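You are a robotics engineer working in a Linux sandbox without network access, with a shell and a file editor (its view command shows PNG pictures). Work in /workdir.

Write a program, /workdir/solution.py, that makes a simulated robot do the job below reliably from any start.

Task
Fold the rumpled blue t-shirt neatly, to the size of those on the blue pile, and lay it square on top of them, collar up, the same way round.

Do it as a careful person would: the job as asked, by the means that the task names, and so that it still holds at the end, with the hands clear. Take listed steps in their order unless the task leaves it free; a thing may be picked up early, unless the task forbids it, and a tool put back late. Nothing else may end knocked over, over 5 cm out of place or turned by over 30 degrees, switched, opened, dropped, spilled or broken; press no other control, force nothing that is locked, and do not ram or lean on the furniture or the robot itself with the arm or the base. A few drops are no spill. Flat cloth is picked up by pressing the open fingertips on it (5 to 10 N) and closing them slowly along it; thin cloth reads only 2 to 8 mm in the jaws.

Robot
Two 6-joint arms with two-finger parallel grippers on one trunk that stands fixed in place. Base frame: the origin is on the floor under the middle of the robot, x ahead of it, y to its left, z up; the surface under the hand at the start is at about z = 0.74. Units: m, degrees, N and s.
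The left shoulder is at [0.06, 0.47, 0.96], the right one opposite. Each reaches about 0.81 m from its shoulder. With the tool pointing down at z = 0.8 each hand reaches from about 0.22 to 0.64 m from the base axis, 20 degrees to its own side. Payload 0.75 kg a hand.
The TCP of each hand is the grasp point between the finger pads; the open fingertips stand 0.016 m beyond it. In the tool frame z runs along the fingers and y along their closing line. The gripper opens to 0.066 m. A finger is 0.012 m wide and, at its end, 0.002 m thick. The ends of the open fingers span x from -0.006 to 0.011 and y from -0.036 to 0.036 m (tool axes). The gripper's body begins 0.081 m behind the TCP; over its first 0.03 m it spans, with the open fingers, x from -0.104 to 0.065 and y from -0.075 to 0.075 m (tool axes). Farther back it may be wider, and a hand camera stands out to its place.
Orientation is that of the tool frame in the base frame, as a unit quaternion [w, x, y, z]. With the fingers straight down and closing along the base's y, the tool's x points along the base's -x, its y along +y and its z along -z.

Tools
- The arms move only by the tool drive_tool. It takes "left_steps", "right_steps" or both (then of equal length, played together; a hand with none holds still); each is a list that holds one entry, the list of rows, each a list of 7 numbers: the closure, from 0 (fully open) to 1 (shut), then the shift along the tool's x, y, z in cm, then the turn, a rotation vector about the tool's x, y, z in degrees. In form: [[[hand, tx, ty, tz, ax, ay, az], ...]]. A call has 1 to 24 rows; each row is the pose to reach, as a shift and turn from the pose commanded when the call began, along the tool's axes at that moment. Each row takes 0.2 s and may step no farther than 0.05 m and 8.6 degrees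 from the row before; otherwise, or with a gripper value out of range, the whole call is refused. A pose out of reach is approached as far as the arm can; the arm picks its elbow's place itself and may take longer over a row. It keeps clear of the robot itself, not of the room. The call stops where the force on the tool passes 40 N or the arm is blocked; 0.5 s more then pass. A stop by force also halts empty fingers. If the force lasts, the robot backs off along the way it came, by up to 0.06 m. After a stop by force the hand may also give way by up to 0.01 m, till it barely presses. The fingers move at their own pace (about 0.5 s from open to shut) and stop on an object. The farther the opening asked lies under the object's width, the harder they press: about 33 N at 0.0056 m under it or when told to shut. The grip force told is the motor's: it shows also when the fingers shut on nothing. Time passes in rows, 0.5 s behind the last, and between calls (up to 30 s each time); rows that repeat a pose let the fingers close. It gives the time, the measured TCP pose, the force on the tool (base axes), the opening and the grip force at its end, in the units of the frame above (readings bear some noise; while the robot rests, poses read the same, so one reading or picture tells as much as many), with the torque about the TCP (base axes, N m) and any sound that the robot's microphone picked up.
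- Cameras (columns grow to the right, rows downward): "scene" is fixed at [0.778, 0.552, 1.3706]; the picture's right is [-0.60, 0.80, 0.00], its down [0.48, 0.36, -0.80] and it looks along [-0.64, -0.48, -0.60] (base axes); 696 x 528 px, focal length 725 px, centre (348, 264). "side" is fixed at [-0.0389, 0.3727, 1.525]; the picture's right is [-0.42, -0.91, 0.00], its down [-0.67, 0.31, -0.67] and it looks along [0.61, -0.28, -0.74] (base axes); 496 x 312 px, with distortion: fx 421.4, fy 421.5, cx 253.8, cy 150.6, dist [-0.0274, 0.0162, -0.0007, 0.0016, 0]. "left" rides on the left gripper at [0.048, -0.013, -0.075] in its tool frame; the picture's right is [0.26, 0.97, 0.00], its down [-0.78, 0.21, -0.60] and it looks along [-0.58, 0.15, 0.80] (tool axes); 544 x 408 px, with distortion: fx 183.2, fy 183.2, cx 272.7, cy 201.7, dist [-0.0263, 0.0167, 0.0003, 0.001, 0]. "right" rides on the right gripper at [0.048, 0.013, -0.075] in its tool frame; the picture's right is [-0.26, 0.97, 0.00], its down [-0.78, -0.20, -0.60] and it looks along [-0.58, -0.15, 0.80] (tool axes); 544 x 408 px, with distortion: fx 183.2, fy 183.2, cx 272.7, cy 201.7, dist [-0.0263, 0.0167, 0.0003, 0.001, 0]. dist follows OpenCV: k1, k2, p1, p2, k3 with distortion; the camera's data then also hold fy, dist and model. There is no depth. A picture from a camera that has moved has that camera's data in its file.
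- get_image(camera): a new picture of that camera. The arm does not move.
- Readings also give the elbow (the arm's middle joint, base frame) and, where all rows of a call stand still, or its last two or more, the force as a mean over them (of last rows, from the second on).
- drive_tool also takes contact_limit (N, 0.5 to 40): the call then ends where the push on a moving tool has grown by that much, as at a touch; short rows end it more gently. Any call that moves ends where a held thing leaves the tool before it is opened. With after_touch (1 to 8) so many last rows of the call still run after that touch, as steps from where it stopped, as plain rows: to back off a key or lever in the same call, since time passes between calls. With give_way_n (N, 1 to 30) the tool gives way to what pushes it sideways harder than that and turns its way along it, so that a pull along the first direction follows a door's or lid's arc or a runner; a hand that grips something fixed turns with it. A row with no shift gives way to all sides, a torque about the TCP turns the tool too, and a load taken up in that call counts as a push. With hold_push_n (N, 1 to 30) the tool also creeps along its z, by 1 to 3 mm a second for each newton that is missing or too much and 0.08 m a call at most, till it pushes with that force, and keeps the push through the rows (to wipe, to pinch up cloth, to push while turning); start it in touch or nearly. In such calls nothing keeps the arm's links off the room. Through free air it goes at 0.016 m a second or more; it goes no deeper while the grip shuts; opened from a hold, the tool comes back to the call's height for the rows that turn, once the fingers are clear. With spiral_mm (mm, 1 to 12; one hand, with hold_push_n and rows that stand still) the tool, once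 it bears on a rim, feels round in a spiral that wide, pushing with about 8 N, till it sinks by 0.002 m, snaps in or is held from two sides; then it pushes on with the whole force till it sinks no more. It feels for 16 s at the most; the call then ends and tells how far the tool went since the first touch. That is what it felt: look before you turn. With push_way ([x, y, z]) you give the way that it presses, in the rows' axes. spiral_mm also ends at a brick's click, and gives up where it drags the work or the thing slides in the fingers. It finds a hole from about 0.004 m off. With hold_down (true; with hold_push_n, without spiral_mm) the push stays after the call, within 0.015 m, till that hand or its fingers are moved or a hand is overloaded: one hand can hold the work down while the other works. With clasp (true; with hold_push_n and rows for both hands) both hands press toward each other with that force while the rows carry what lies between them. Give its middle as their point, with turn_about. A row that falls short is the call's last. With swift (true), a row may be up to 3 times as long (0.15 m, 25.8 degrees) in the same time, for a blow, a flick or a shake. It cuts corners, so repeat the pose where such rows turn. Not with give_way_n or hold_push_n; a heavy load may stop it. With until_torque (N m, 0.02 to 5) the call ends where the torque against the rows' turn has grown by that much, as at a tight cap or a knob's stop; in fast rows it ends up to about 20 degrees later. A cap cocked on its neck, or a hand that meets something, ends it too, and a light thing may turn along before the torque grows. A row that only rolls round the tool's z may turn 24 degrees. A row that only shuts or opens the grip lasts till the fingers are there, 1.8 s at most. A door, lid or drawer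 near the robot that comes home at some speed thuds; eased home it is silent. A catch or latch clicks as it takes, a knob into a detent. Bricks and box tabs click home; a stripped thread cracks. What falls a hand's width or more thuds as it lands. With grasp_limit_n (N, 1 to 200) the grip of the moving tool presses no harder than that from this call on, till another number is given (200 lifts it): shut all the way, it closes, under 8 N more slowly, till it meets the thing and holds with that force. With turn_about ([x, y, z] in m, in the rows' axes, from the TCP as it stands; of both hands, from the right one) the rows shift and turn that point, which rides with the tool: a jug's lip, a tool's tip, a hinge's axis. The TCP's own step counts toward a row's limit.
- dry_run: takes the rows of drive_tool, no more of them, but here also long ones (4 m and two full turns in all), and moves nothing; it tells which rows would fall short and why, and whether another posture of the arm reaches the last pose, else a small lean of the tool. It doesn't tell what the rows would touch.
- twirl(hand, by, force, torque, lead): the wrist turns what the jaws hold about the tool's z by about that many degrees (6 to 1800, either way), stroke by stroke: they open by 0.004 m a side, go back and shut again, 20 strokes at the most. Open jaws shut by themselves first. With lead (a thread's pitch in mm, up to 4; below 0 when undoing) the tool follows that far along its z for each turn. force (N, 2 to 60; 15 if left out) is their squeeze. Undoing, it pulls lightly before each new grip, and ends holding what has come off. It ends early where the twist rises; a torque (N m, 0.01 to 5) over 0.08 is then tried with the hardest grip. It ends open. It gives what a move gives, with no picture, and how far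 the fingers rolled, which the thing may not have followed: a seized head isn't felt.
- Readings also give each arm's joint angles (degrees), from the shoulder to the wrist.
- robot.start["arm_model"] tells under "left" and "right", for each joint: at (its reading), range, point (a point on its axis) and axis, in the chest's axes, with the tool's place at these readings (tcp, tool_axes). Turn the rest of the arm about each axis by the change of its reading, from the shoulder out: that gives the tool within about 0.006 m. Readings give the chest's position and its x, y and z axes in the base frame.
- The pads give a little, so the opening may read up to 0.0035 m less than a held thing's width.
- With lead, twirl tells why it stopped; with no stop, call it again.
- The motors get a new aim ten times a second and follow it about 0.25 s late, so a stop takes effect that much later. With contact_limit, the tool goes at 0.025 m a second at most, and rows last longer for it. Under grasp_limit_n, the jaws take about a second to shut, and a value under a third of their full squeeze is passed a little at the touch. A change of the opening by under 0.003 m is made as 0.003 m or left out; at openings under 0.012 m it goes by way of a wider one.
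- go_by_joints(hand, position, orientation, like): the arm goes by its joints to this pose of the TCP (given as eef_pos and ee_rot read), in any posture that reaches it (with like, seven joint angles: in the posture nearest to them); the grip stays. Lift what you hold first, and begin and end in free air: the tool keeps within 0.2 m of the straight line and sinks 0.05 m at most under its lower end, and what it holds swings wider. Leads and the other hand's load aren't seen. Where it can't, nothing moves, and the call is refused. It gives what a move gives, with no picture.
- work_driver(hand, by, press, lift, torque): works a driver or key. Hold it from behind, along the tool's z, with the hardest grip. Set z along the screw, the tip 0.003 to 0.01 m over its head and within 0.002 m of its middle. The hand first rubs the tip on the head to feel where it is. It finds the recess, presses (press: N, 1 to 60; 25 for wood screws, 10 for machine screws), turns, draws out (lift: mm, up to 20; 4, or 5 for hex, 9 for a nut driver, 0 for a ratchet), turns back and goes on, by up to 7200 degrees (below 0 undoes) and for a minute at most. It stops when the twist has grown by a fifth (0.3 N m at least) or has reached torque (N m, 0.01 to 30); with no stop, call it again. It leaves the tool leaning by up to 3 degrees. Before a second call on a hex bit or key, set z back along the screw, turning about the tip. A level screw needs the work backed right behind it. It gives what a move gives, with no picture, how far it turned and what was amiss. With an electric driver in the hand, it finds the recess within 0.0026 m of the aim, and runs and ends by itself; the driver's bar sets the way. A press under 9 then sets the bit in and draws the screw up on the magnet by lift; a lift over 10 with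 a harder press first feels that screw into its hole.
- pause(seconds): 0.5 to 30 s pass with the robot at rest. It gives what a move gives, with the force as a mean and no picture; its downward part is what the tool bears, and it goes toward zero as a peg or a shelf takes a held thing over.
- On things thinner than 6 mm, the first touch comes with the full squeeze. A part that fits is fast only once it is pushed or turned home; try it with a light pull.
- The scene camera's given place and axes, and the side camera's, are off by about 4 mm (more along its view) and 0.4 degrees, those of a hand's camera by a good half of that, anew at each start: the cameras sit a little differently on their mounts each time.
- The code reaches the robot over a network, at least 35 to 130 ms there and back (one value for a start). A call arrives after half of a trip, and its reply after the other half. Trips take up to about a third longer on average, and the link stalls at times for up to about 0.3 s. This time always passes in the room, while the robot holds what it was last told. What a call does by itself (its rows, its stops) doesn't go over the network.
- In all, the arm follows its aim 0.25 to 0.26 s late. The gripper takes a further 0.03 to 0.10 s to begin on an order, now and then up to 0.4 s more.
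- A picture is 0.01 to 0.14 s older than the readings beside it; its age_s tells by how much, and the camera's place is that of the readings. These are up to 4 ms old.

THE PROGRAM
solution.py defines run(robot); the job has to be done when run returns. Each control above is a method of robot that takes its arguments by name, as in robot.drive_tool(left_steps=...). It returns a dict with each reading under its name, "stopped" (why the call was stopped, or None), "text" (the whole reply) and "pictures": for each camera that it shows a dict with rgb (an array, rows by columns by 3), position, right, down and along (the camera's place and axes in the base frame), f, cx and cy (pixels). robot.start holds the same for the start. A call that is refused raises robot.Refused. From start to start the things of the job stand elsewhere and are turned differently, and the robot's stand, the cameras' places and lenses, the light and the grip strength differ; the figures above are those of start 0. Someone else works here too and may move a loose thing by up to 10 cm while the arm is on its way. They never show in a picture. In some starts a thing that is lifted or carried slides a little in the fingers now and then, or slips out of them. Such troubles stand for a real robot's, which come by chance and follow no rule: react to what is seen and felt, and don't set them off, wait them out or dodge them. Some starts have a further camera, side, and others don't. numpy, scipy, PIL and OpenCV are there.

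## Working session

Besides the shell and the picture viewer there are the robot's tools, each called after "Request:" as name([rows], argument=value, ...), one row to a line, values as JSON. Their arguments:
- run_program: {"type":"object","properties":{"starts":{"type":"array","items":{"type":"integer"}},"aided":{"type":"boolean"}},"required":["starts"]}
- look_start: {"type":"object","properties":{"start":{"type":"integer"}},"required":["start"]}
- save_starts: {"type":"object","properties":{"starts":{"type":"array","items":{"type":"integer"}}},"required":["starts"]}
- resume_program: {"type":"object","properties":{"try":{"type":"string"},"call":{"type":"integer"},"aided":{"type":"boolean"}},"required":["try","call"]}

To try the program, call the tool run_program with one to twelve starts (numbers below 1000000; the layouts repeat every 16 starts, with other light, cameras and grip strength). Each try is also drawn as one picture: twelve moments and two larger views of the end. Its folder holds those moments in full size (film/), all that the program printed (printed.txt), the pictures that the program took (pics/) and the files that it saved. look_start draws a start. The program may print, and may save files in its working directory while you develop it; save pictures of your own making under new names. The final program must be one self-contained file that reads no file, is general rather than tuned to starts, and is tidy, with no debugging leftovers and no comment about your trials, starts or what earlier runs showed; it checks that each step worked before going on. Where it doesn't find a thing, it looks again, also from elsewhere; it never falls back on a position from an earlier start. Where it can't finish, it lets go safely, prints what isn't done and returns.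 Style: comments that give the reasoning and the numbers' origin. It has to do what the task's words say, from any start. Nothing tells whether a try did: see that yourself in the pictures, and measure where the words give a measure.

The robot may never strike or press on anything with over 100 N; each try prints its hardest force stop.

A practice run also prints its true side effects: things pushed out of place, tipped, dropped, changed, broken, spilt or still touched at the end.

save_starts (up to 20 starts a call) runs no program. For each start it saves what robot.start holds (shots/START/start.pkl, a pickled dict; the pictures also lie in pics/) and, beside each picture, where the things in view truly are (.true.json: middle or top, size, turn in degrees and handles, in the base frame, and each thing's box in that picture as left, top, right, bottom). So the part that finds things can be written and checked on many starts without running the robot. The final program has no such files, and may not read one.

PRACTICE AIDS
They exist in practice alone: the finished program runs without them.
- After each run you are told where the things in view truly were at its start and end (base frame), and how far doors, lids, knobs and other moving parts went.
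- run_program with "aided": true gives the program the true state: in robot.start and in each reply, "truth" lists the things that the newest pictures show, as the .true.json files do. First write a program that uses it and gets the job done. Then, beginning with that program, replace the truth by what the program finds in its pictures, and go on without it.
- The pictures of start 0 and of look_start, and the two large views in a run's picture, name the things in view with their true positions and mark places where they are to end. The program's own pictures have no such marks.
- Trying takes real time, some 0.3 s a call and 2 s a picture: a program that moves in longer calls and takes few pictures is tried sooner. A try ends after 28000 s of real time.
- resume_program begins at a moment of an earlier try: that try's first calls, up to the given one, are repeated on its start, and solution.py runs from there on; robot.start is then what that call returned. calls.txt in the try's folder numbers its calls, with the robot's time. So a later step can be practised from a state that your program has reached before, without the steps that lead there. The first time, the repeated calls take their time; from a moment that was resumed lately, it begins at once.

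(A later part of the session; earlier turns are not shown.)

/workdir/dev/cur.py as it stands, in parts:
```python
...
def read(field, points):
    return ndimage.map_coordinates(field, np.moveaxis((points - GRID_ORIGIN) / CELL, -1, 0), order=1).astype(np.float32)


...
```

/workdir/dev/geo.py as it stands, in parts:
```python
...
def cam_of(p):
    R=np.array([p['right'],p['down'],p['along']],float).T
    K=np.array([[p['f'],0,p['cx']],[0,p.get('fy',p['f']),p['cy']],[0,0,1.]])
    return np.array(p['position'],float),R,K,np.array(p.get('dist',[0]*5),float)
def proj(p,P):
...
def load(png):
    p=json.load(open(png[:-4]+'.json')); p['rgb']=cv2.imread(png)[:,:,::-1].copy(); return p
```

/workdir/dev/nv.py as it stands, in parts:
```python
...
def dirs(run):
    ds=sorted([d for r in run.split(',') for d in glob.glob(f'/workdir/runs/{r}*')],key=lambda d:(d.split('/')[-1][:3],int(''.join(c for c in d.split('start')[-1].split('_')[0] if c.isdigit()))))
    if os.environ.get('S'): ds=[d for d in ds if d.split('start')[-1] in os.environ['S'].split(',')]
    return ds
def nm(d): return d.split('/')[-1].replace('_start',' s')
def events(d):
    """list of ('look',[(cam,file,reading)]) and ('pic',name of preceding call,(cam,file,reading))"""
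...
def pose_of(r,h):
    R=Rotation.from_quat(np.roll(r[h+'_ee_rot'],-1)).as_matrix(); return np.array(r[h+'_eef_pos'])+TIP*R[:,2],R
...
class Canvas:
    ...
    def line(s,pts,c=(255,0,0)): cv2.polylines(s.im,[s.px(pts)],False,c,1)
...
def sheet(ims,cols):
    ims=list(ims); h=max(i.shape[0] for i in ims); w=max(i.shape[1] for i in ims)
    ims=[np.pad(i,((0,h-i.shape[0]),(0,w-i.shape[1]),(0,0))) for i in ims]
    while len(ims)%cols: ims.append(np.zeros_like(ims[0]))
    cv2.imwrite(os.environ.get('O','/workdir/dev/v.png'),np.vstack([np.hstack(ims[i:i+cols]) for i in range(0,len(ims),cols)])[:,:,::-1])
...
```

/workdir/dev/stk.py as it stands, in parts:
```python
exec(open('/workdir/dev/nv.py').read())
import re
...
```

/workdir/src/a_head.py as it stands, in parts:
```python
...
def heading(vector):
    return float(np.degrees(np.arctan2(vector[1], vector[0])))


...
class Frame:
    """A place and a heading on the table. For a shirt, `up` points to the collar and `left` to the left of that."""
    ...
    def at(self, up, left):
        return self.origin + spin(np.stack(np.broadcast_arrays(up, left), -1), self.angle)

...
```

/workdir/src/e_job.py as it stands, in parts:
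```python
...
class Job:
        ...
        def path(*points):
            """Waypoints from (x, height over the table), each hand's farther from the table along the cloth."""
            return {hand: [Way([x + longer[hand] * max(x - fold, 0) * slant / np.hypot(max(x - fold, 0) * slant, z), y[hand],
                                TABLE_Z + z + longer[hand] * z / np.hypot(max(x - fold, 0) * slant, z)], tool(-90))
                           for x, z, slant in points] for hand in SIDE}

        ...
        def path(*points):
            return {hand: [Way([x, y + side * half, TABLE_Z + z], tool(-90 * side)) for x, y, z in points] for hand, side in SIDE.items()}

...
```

View /workdir/dev/v.png

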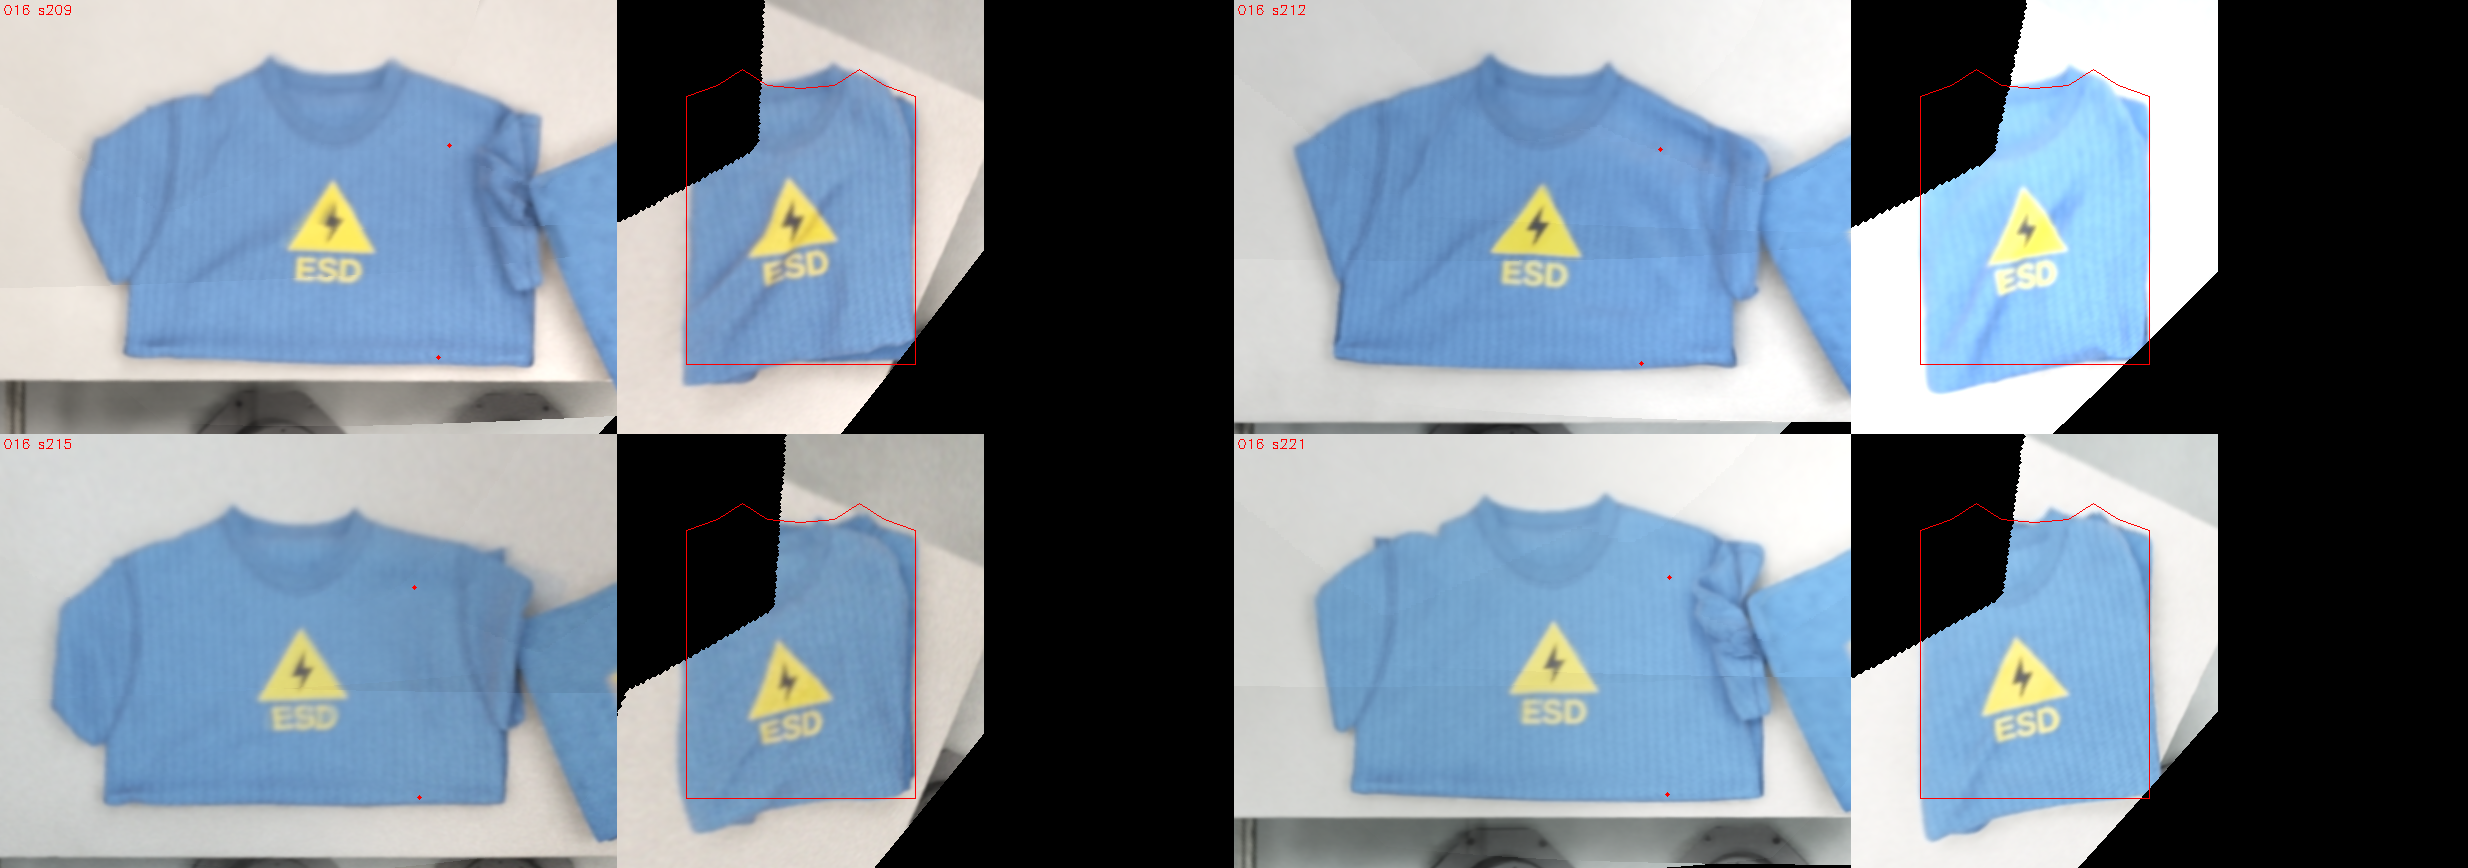

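```bash
cd /workdir; for s in 209 212 215 221; do ls runs/016_start$s/pics | grep png | grep -E "scene|side" | tr '\n' ' '; echo; done; grep -A75 "pinch right \[ 0.576" runs/016_start209/dbg.txt | cut -c1-150
```

```text
000_scene.png 000_side.png 031_scene.png 048_scene.png 053_scene.png 148_scene.png 185_scene.png 186_side.png 191_scene.png 192_side.png 199_side.png 208_scene.png 209_side.png 
000_scene.png 000_side.png 031_scene.png 045_scene.png 050_scene.png 126_scene.png 156_scene.png 193_scene.png 194_side.png 199_scene.png 200_side.png 207_side.png 216_scene.png 217_side.png 
000_scene.png 000_side.png 031_scene.png 044_scene.png 049_scene.png 135_scene.png 164_scene.png 209_scene.png 210_side.png 215_scene.png 216_side.png 223_side.png 232_scene.png 233_side.png 
000_scene.png 000_side.png 031_scene.png 044_scene.png 049_scene.png 125_scene.png 172_scene.png 173_side.png 178_scene.png 179_side.png 186_side.png 195_scene.png 196_side.png 
pinch right [ 0.576 -0.019] shift [ 0.008 -0.004] agree 0.9938191
[141 pinch t=213.5 real=2130]  
    r [ 0.575 -0.019  0.757] off [ -4.  -4. -12.] F[-14. -16.   2.] w0.066 
[142 pinch t=214.3 real=2140]  
    r [ 0.575 -0.019  0.747] off [ -5.  -5. -10.] F[-14. -14.   6.] w0.0659 
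[144 shut t=223.7 real=2389]  
    r [ 0.58  -0.013  0.746] off [ -1.   1. -11.] F[-2. -2. 11.] w0.0072 
[145 pinch t=226.7 real=2473]  
    l [0.318 0.003 0.824] off [-3.  8. -6.] F[-6. 12. -0.] w0.0451 
[146 pinch t=227.9 real=2503]  
    l [ 0.321 -0.004  0.773] off [-0.  2. -2.] F[ 3. -2.  4.] w0.0451 
pinch left [ 0.322 -0.005] shift [-0. -0.] agree 0.9844882
[148 pinch t=228.7 real=2527]  
    l [ 0.321 -0.003  0.758] off [-1.  3. -3.] F[0. 0. 3.] w0.0451 
[149 pinch t=229.5 real=2546]  
    l [ 0.321 -0.003  0.746] off [-2.  6. -3.] F[-7. 12.  7.] w0.0449 
[151 shut t=232.3 real=2618]  
    l [ 0.324 -0.006  0.744] off [ 1.  3. -4.] F[-3.  7. 10.] w0.0034 
span 0.258 length 0.357
[152 lay_on_pile t=233.5 real=2647]  
    l [0.319 0.004 0.776] off [ -5.  10. -18.] F[ 1. -1. -5.] w0.0032 
    r [ 0.569 -0.019  0.768] off [-10.  -6. -27.] F[ 7. 10. -6.] w0.0072 
[153 lay_on_pile t=238.1 real=2755]  
    l [0.317 0.024 1.299] off [  9. -11. -16.] F[ 1. -1. -7.] w0.0032 
    r [ 0.54  -0.081  1.27 ] off [  9.  13. -22.] F[-2.  1. -8.] w0.0069 
[154 lay_on_pile t=242.6 real=2852]  
    l [ 0.31  -0.207  1.302] off [  4.  -8. -10.] F[ -7.  18. -10.] w0.0032 
    r [ 0.417 -0.442  1.305] off [-1.  7.  8.] F[ -9.   4. -16.] w0.0068 
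[155 lay_on_pile t=244.2 real=2883] pause 
    l [ 0.31  -0.207  1.303] off [ 3. -8. -9.] F[-6. 16. -9.] w0.0032 
    r [ 0.417 -0.443  1.306] off [-1.  7.  9.] F[ -6.   5. -10.] w0.0068 
[158 lay_on_pile t=245.5 real=2911]  
    l [ 0.32  -0.215  1.281] off [-0. -7. -3.] F[-2.  5. -0.] w0.0032 
    r [ 0.427 -0.443  1.27 ] off [-0.  2.  8.] F[ -8.   2. -11.] w0.0068 
[159 lay_on_pile t=247.5 real=2942]  
    l [ 0.4   -0.171  1.193] off [-3. -5. -5.] F[-10.  18. -12.] w0.0031 
    r [ 0.509 -0.404  1.17 ] off [0. 7. 6.] F[-18.   2. -14.] w0.0068 
[160 lay_on_pile t=249.1 real=2965]  
    l [ 0.472 -0.14   1.116] off [-6. -5. -4.] F[-13.  16. -10.] w0.0031 
    r [ 0.579 -0.373  1.092] off [-3.  9.  6.] F[-12.   2.  -6.] w0.0068 
[161 lay_on_pile t=250.6 real=2984]  
    l [ 0.541 -0.109  1.034] off [-9. -4. -6.] F[-15.  14.  -6.] w0.0031 
    r [ 0.646 -0.342  1.008] off [-7. 12.  2.] F[-14.   2.  -3.] w0.0068 
[166 lay_on_pile t=252.2 real=3011]  
    l [ 0.51  -0.126  0.978] off [-3. -3.  8.] F[ 3. -4.  1.] w0.0031 
    r [ 0.615 -0.358  0.948] off [-5. 15.  8.] F[2. 6. 4.] w0.0068 
[167 lay_on_pile t=254.0 real=3037]  
    l [ 0.424 -0.159  0.872] off [-3.  2.  3.] F[-11.  16.  -1.] w0.0031 
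    r [ 0.541 -0.391  0.845] off [-10.  16.  -9.] F[10.  9. -0.] w0.0066 
[168 lay_on_pile t=255.6 real=3060]  
    l [ 0.348 -0.2    0.835] off [1. 2. 9.] F[ 3. -3.  3.] w0.0031 
    r [ 0.471 -0.431  0.828] off [-9. 11. -5.] F[ 8.  8. -3.] w0.0066 
[169 lay_on_pile t=256.8 real=3075]  
    l [ 0.294 -0.224  0.804] off [3. 2. 9.] F[0. 4. 4.] w0.0031 
    r [ 0.419 -0.45   0.806] off [-7. 11. -1.] F[ 6.  7. -5.] w0.0068 
[173 release t=259.7 real=3112]  
    l [ 0.272 -0.229  0.877] off [  0.   6. -33.] F[-1.  3. -5.] w0.0302 
    r [ 0.403 -0.467  0.919] off [-5.  2. -3.] F[-0.  2. -6.] w0.0296 
laid on [ 0.471 -0.324] -65.725
[174 lay_on_pile t=264.6 real=3117]  
    l [0.363 0.324 1.13 ] off [ 3. -6. -0.] F[ 9. -5.  6.] w0.0 
[175 look t=267.3 real=3122]  
    r [ 0.401 -0.324  1.177] off [-0. -0.  7.] F[-11.  -5. -12.] w0.0 
[176 look t=268.2 real=3123] go_by_joints 
    l [0.363 0.327 1.13 ] off [ 3. -3. -0.] F[ 8. -4.  5.] w0.0 
    r [ 0.405 -0.322  1.161] off [ 4.  2. -9.] F[10.  4. 10.] w0.0 
stack [-0.013  0.006] 6.5 0.6707349
push (array([ 0.071, -0.143]), array([0., 1.]), 0.09999999999999999) goal [ 0.514 -0.352] 1.5 limit inf
[180 push t=271.2 real=3129]  
    r [ 0.338 -0.461  0.882] off [0. 1. 2.] F[1. 0. 5.] w0.0 
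[181 push t=273.0 real=3131]  
    r [ 0.34  -0.462  0.766] off [ 2. -0.  1.] F[3. 1. 3.] w0.0 
[182 push t=276.8 real=3183]  
    r [ 0.506 -0.43   0.743] off [-7. -4. -6.] F[-12.  -2.   4.] w0.0 
[183 push t=278.7 real=3190]  
    r [ 0.485 -0.452  0.859] off [ -7.  -1. -21.] F[-2.  0. -5.] w0.0 
```

```bash
cd /workdir; cat > dev/lay.py <<'E'
exec(open('/workdir/dev/nv.py').read())
# pictures in the lay
ims=[]; cams=sys.argv[2].split(',')
for d in dirs(sys.argv[1]):
    if 'laid on' not in open(d+'/dbg.txt').read(): continue
    ev=events(d); its=[it for k,g in ev if k in('lay_on_pile',) for it in g if it[0] in cams]
    for it in its:
        a=cv2.imread(it[1])[:,:,::-1].copy(); k=float(os.environ.get('K',1))*(1.4 if it[0]=='side' else 1); a=cv2.resize(a,None,fx=k,fy=k,interpolation=cv2.INTER_CUBIC); cv2.putText(a,nm(d)+' '+os.path.basename(it[1]),(3,14),0,0.5,(255,0,0),1); ims.append(a)
sheet(ims,int(sys.argv[3]))
E
python dev/lay.py 016 side 3; O=dev/w.png python dev/lay.py 016 scene 4
```

```text
(no output)
```

View /workdir/dev/v.png

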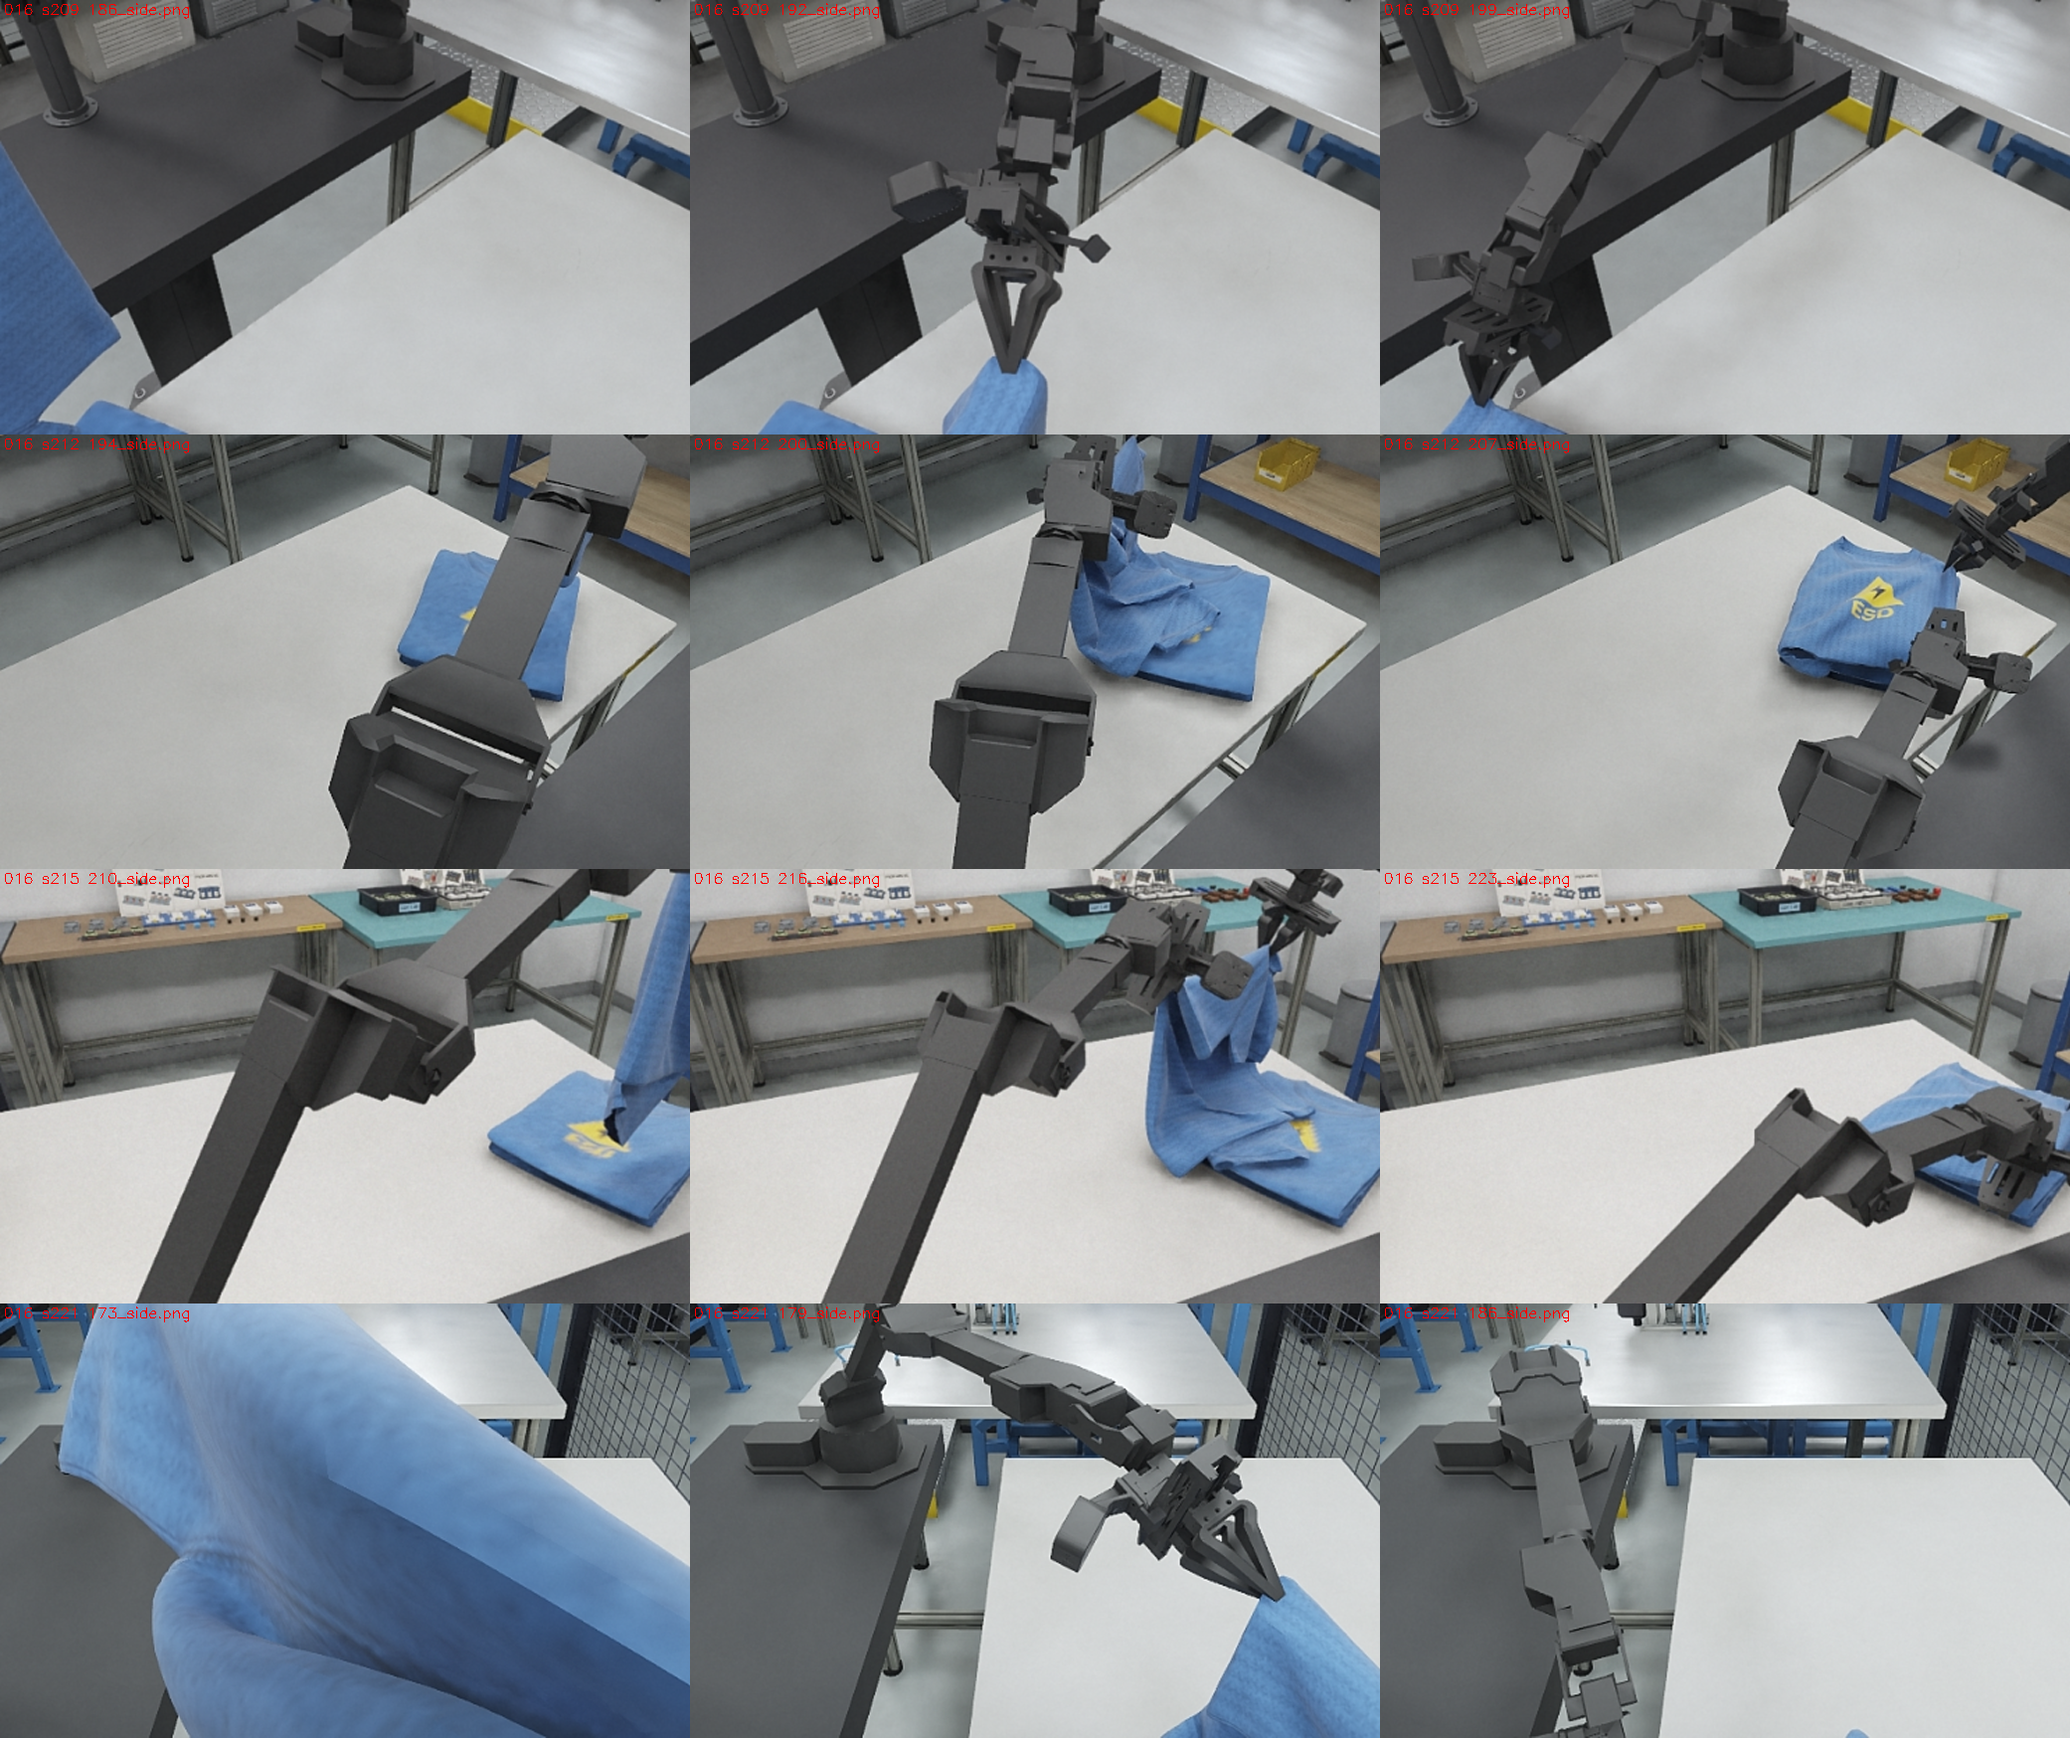

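View /workdir/dev/w.png

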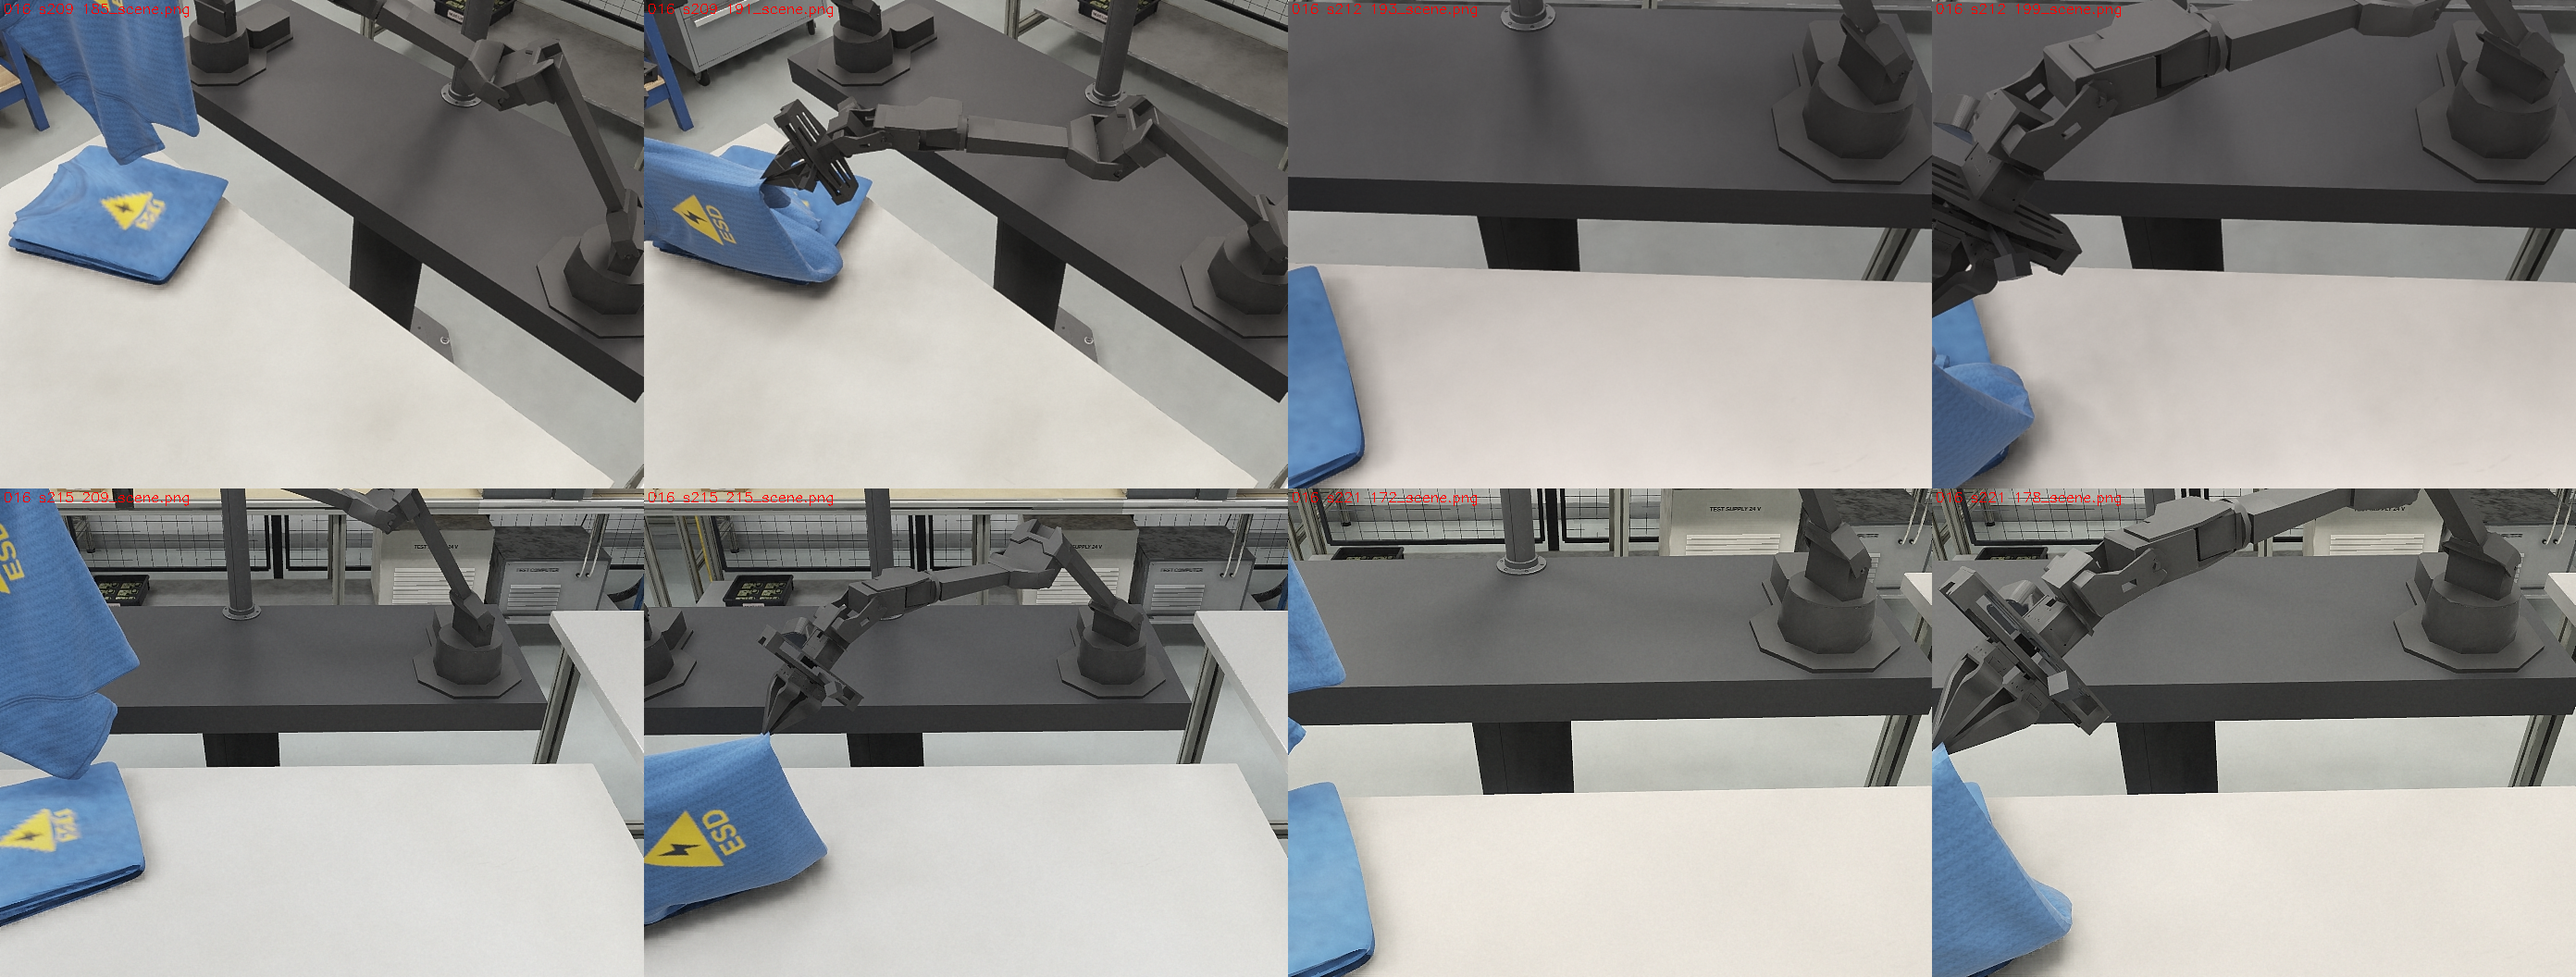

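```bash
cd /workdir; cat dev/geo.py | head -40; cat > dev/hang.py <<'E'
exec(open('/workdir/dev/nv.py').read())
def proj(p,pts):
    A=np.array([p['right'],p['down'],p['along']]).T; l=(pts-np.array(p['position']))@A; x,y=l[...,0]/np.maximum(l[...,2],1e-6),l[...,1]/np.maximum(l[...,2],1e-6)
    r2=np.minimum(x*x+y*y,5); k1,k2,p1,p2,k3=p.get('dist',[0]*5); k=1+r2*(k1+r2*k2)
    return np.stack([x*k*p['f']+p['cx'],y*k*p.get('fy',p['f'])+p['cy']],-1).astype(np.float32)
ims=[]
for d in dirs(sys.argv[1]):
    if 'laid on' not in open(d+'/dbg.txt').read(): continue
    ev=[g for k,g in events(d) if k=='lay_on_pile']; its=[it for g in ev for it in g if it[0] in('scene','side')][:4]
    for it in its:
        p=load(it[1]); L,R=pose_of(it[2],'left')[0],pose_of(it[2],'right')[0]; f=Frame(L[:2],heading(R[:2]-L[:2])); res=0.0012
        Z,U=np.meshgrid(np.arange(L[2]+0.05,0.74,-res),np.arange(0.45,-0.15,-res),indexing='ij'); pts=np.dstack([f.at(U,0),Z])
        im=cv2.remap(p['rgb'],proj(p,pts),None,cv2.INTER_LINEAR).copy()
        if (im.sum(-1)>0).mean()<0.15: continue
        px=lambda u,z:(int((0.45-u)/res),int((L[2]+0.05-z)/res))
        cv2.line(im,px(0,L[2]),px(0,0.74),(255,0,0),1); cv2.circle(im,px(0,L[2]),3,(255,0,0),-1); cv2.circle(im,px(np.linalg.norm(R[:2]-L[:2]),R[2]),3,(255,0,0),-1)
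        for k in np.arange(0,0.6,0.1): cv2.line(im,px(0.01,L[2]-k),px(-0.05,L[2]-k),(255,0,0),1)
        cv2.putText(im,nm(d)+' '+os.path.basename(it[1]),(3,14),0,0.5,(255,0,0),1); ims.append(im)
sheet(ims,int(sys.argv[2]))
E
python dev/hang.py 016 4
```

```text
import numpy as np, cv2, json, pickle
def cam_of(p):
    R=np.array([p['right'],p['down'],p['along']],float).T
    K=np.array([[p['f'],0,p['cx']],[0,p.get('fy',p['f']),p['cy']],[0,0,1.]])
    return np.array(p['position'],float),R,K,np.array(p.get('dist',[0]*5),float)
def proj(p,P):
    c,R,K,D=cam_of(p); q=(np.asarray(P,float)-c)@R
    z=np.maximum(q[...,2],1e-6); x=q[...,0]/z; y=q[...,1]/z; r2=x*x+y*y
    bad=(q[...,2]<0.01)|(r2>4.5)
    k=1+D[0]*r2+D[1]*r2*r2+D[4]*r2**3
    xd=x*k+2*D[2]*x*y+D[3]*(r2+2*x*x); yd=y*k+D[2]*(r2+2*y*y)+2*D[3]*x*y
    uv=np.stack([xd*K[0,0]+K[0,2],yd*K[1,1]+K[1,2]],-1); uv[bad]=-100
    return uv
def top(p,z=0.74,res=0.002,xr=(0.1,1.15),yr=(-0.7,0.9),grid=True):
    xs=np.arange(xr[1],xr[0],-res); ys=np.arange(yr[1],yr[0],-res)
    X,Y=np.meshgrid(xs,ys,indexing='ij'); uv=proj(p,np.stack([X,Y,np.full_like(X,z)],-1)).astype(np.float32)
    im=cv2.remap(p['rgb'],uv[...,0],uv[...,1],cv2.INTER_CUBIC)
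    if grid:
        for x in np.arange(np.ceil(xr[0]*10)/10,xr[1],0.1):
            r=int(round((xr[1]-x)/res)); 
            if r<im.shape[0]: im[r,::4]=(255,0,0); cv2.putText(im,'%.1f'%x,(0,r),0,0.4,(255,0,0))
        for y in np.arange(np.ceil(yr[0]*10)/10,yr[1],0.1):
            c=int(round((yr[1]-y)/res)); 
            if c<im.shape[1]: im[::4,c]=(255,0,0); cv2.putText(im,'%.1f'%y,(c,12),0,0.4,(255,0,0))
    return im
def load(png):
    p=json.load(open(png[:-4]+'.json')); p['rgb']=cv2.imread(png)[:,:,::-1].copy(); return p
```

View /workdir/dev/v.png

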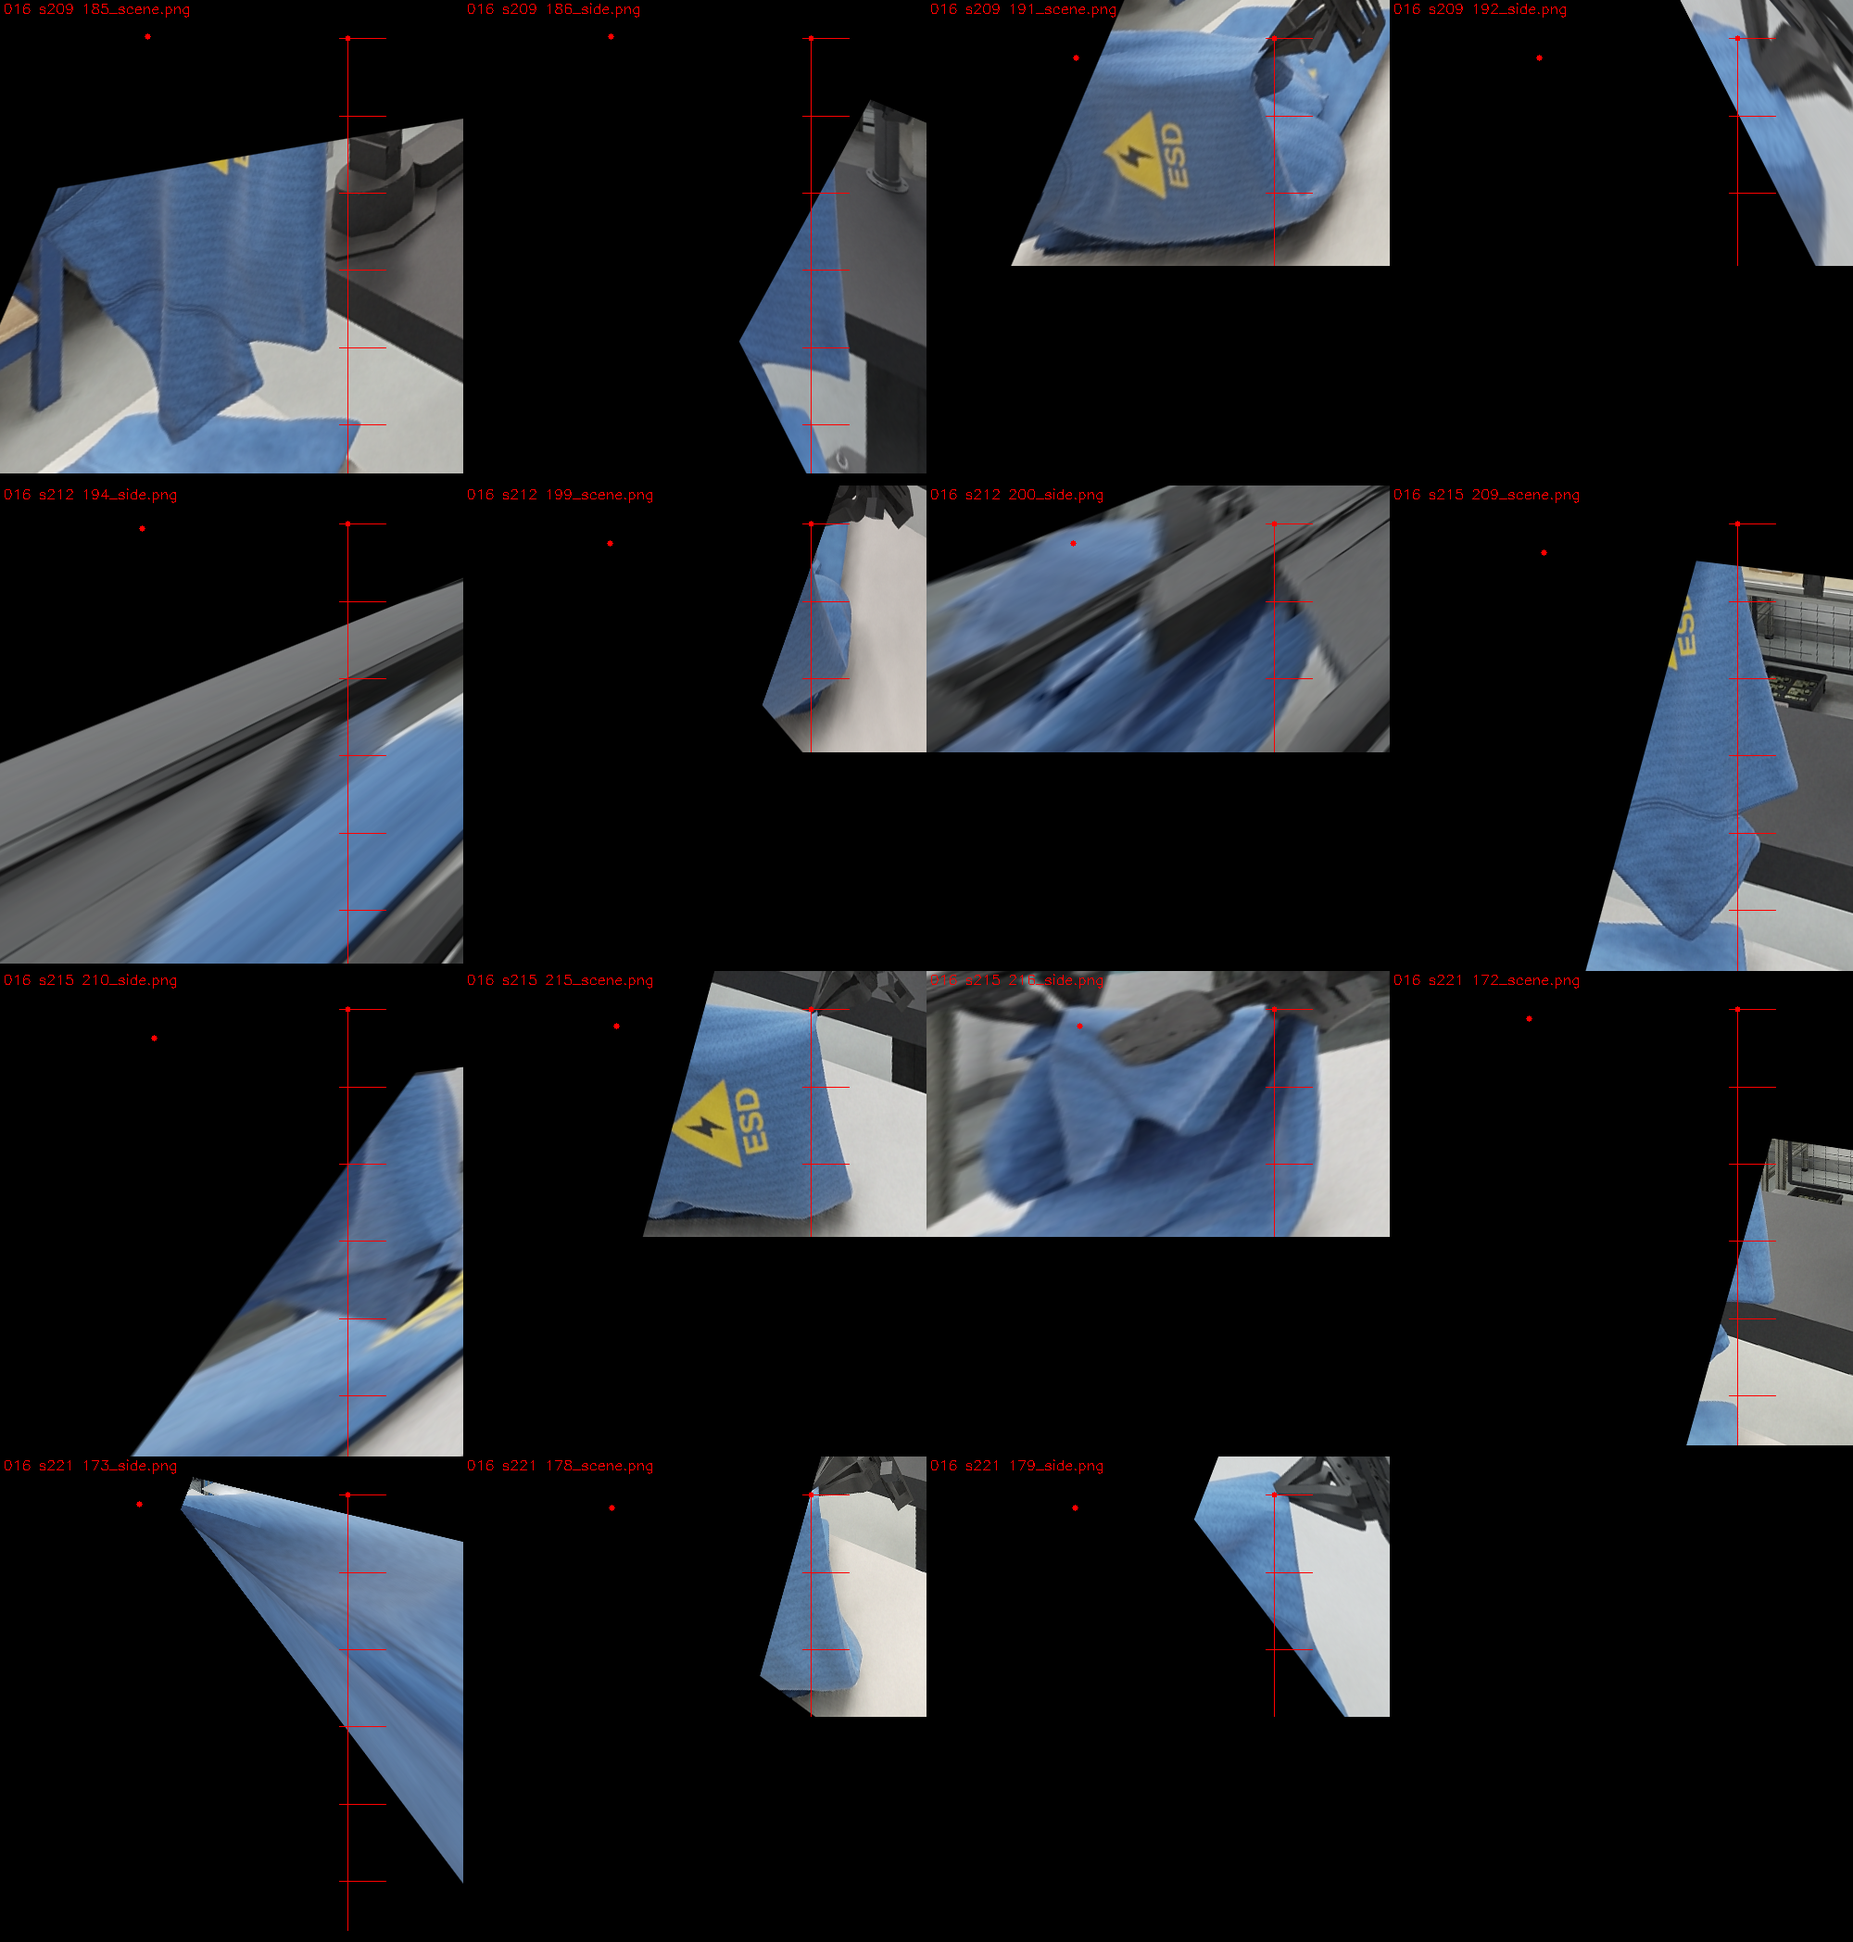

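```bash
cd /workdir; ls runs/016_start212 runs/016_start212/film; python - <<'E'
import cv2,numpy as np,glob
ims=[]
for s,f in((209,'208_scene'),(212,'217_side'),(215,'233_side'),(215,'232_scene')):
    a=cv2.imread(f'runs/016_start{s}/pics/{f}.png'); ims.append(cv2.resize(a,(900,int(900*a.shape[0]/a.shape[1])),interpolation=cv2.INTER_CUBIC))
h=max(i.shape[0] for i in ims); ims=[np.pad(i,((0,h-i.shape[0]),(0,0),(0,0))) for i in ims]
cv2.imwrite('dev/w.png',np.vstack([np.hstack(ims[:2]),np.hstack(ims[2:])]))
E
python dev/lay.py 016 left,right 4
```

```text
runs/016_start212:
calls.txt
dbg.txt
film
film.png
log.pkl
pics
printed.txt
solution.py

runs/016_start212/film:
00_0s.png
01_30s.png
02_44s.png
03_65s.png
04_85s.png
05_107s.png
06_130s.png
07_163s.png
08_195s.png
09_245s.png
10_267s.png
11_319s.png
```

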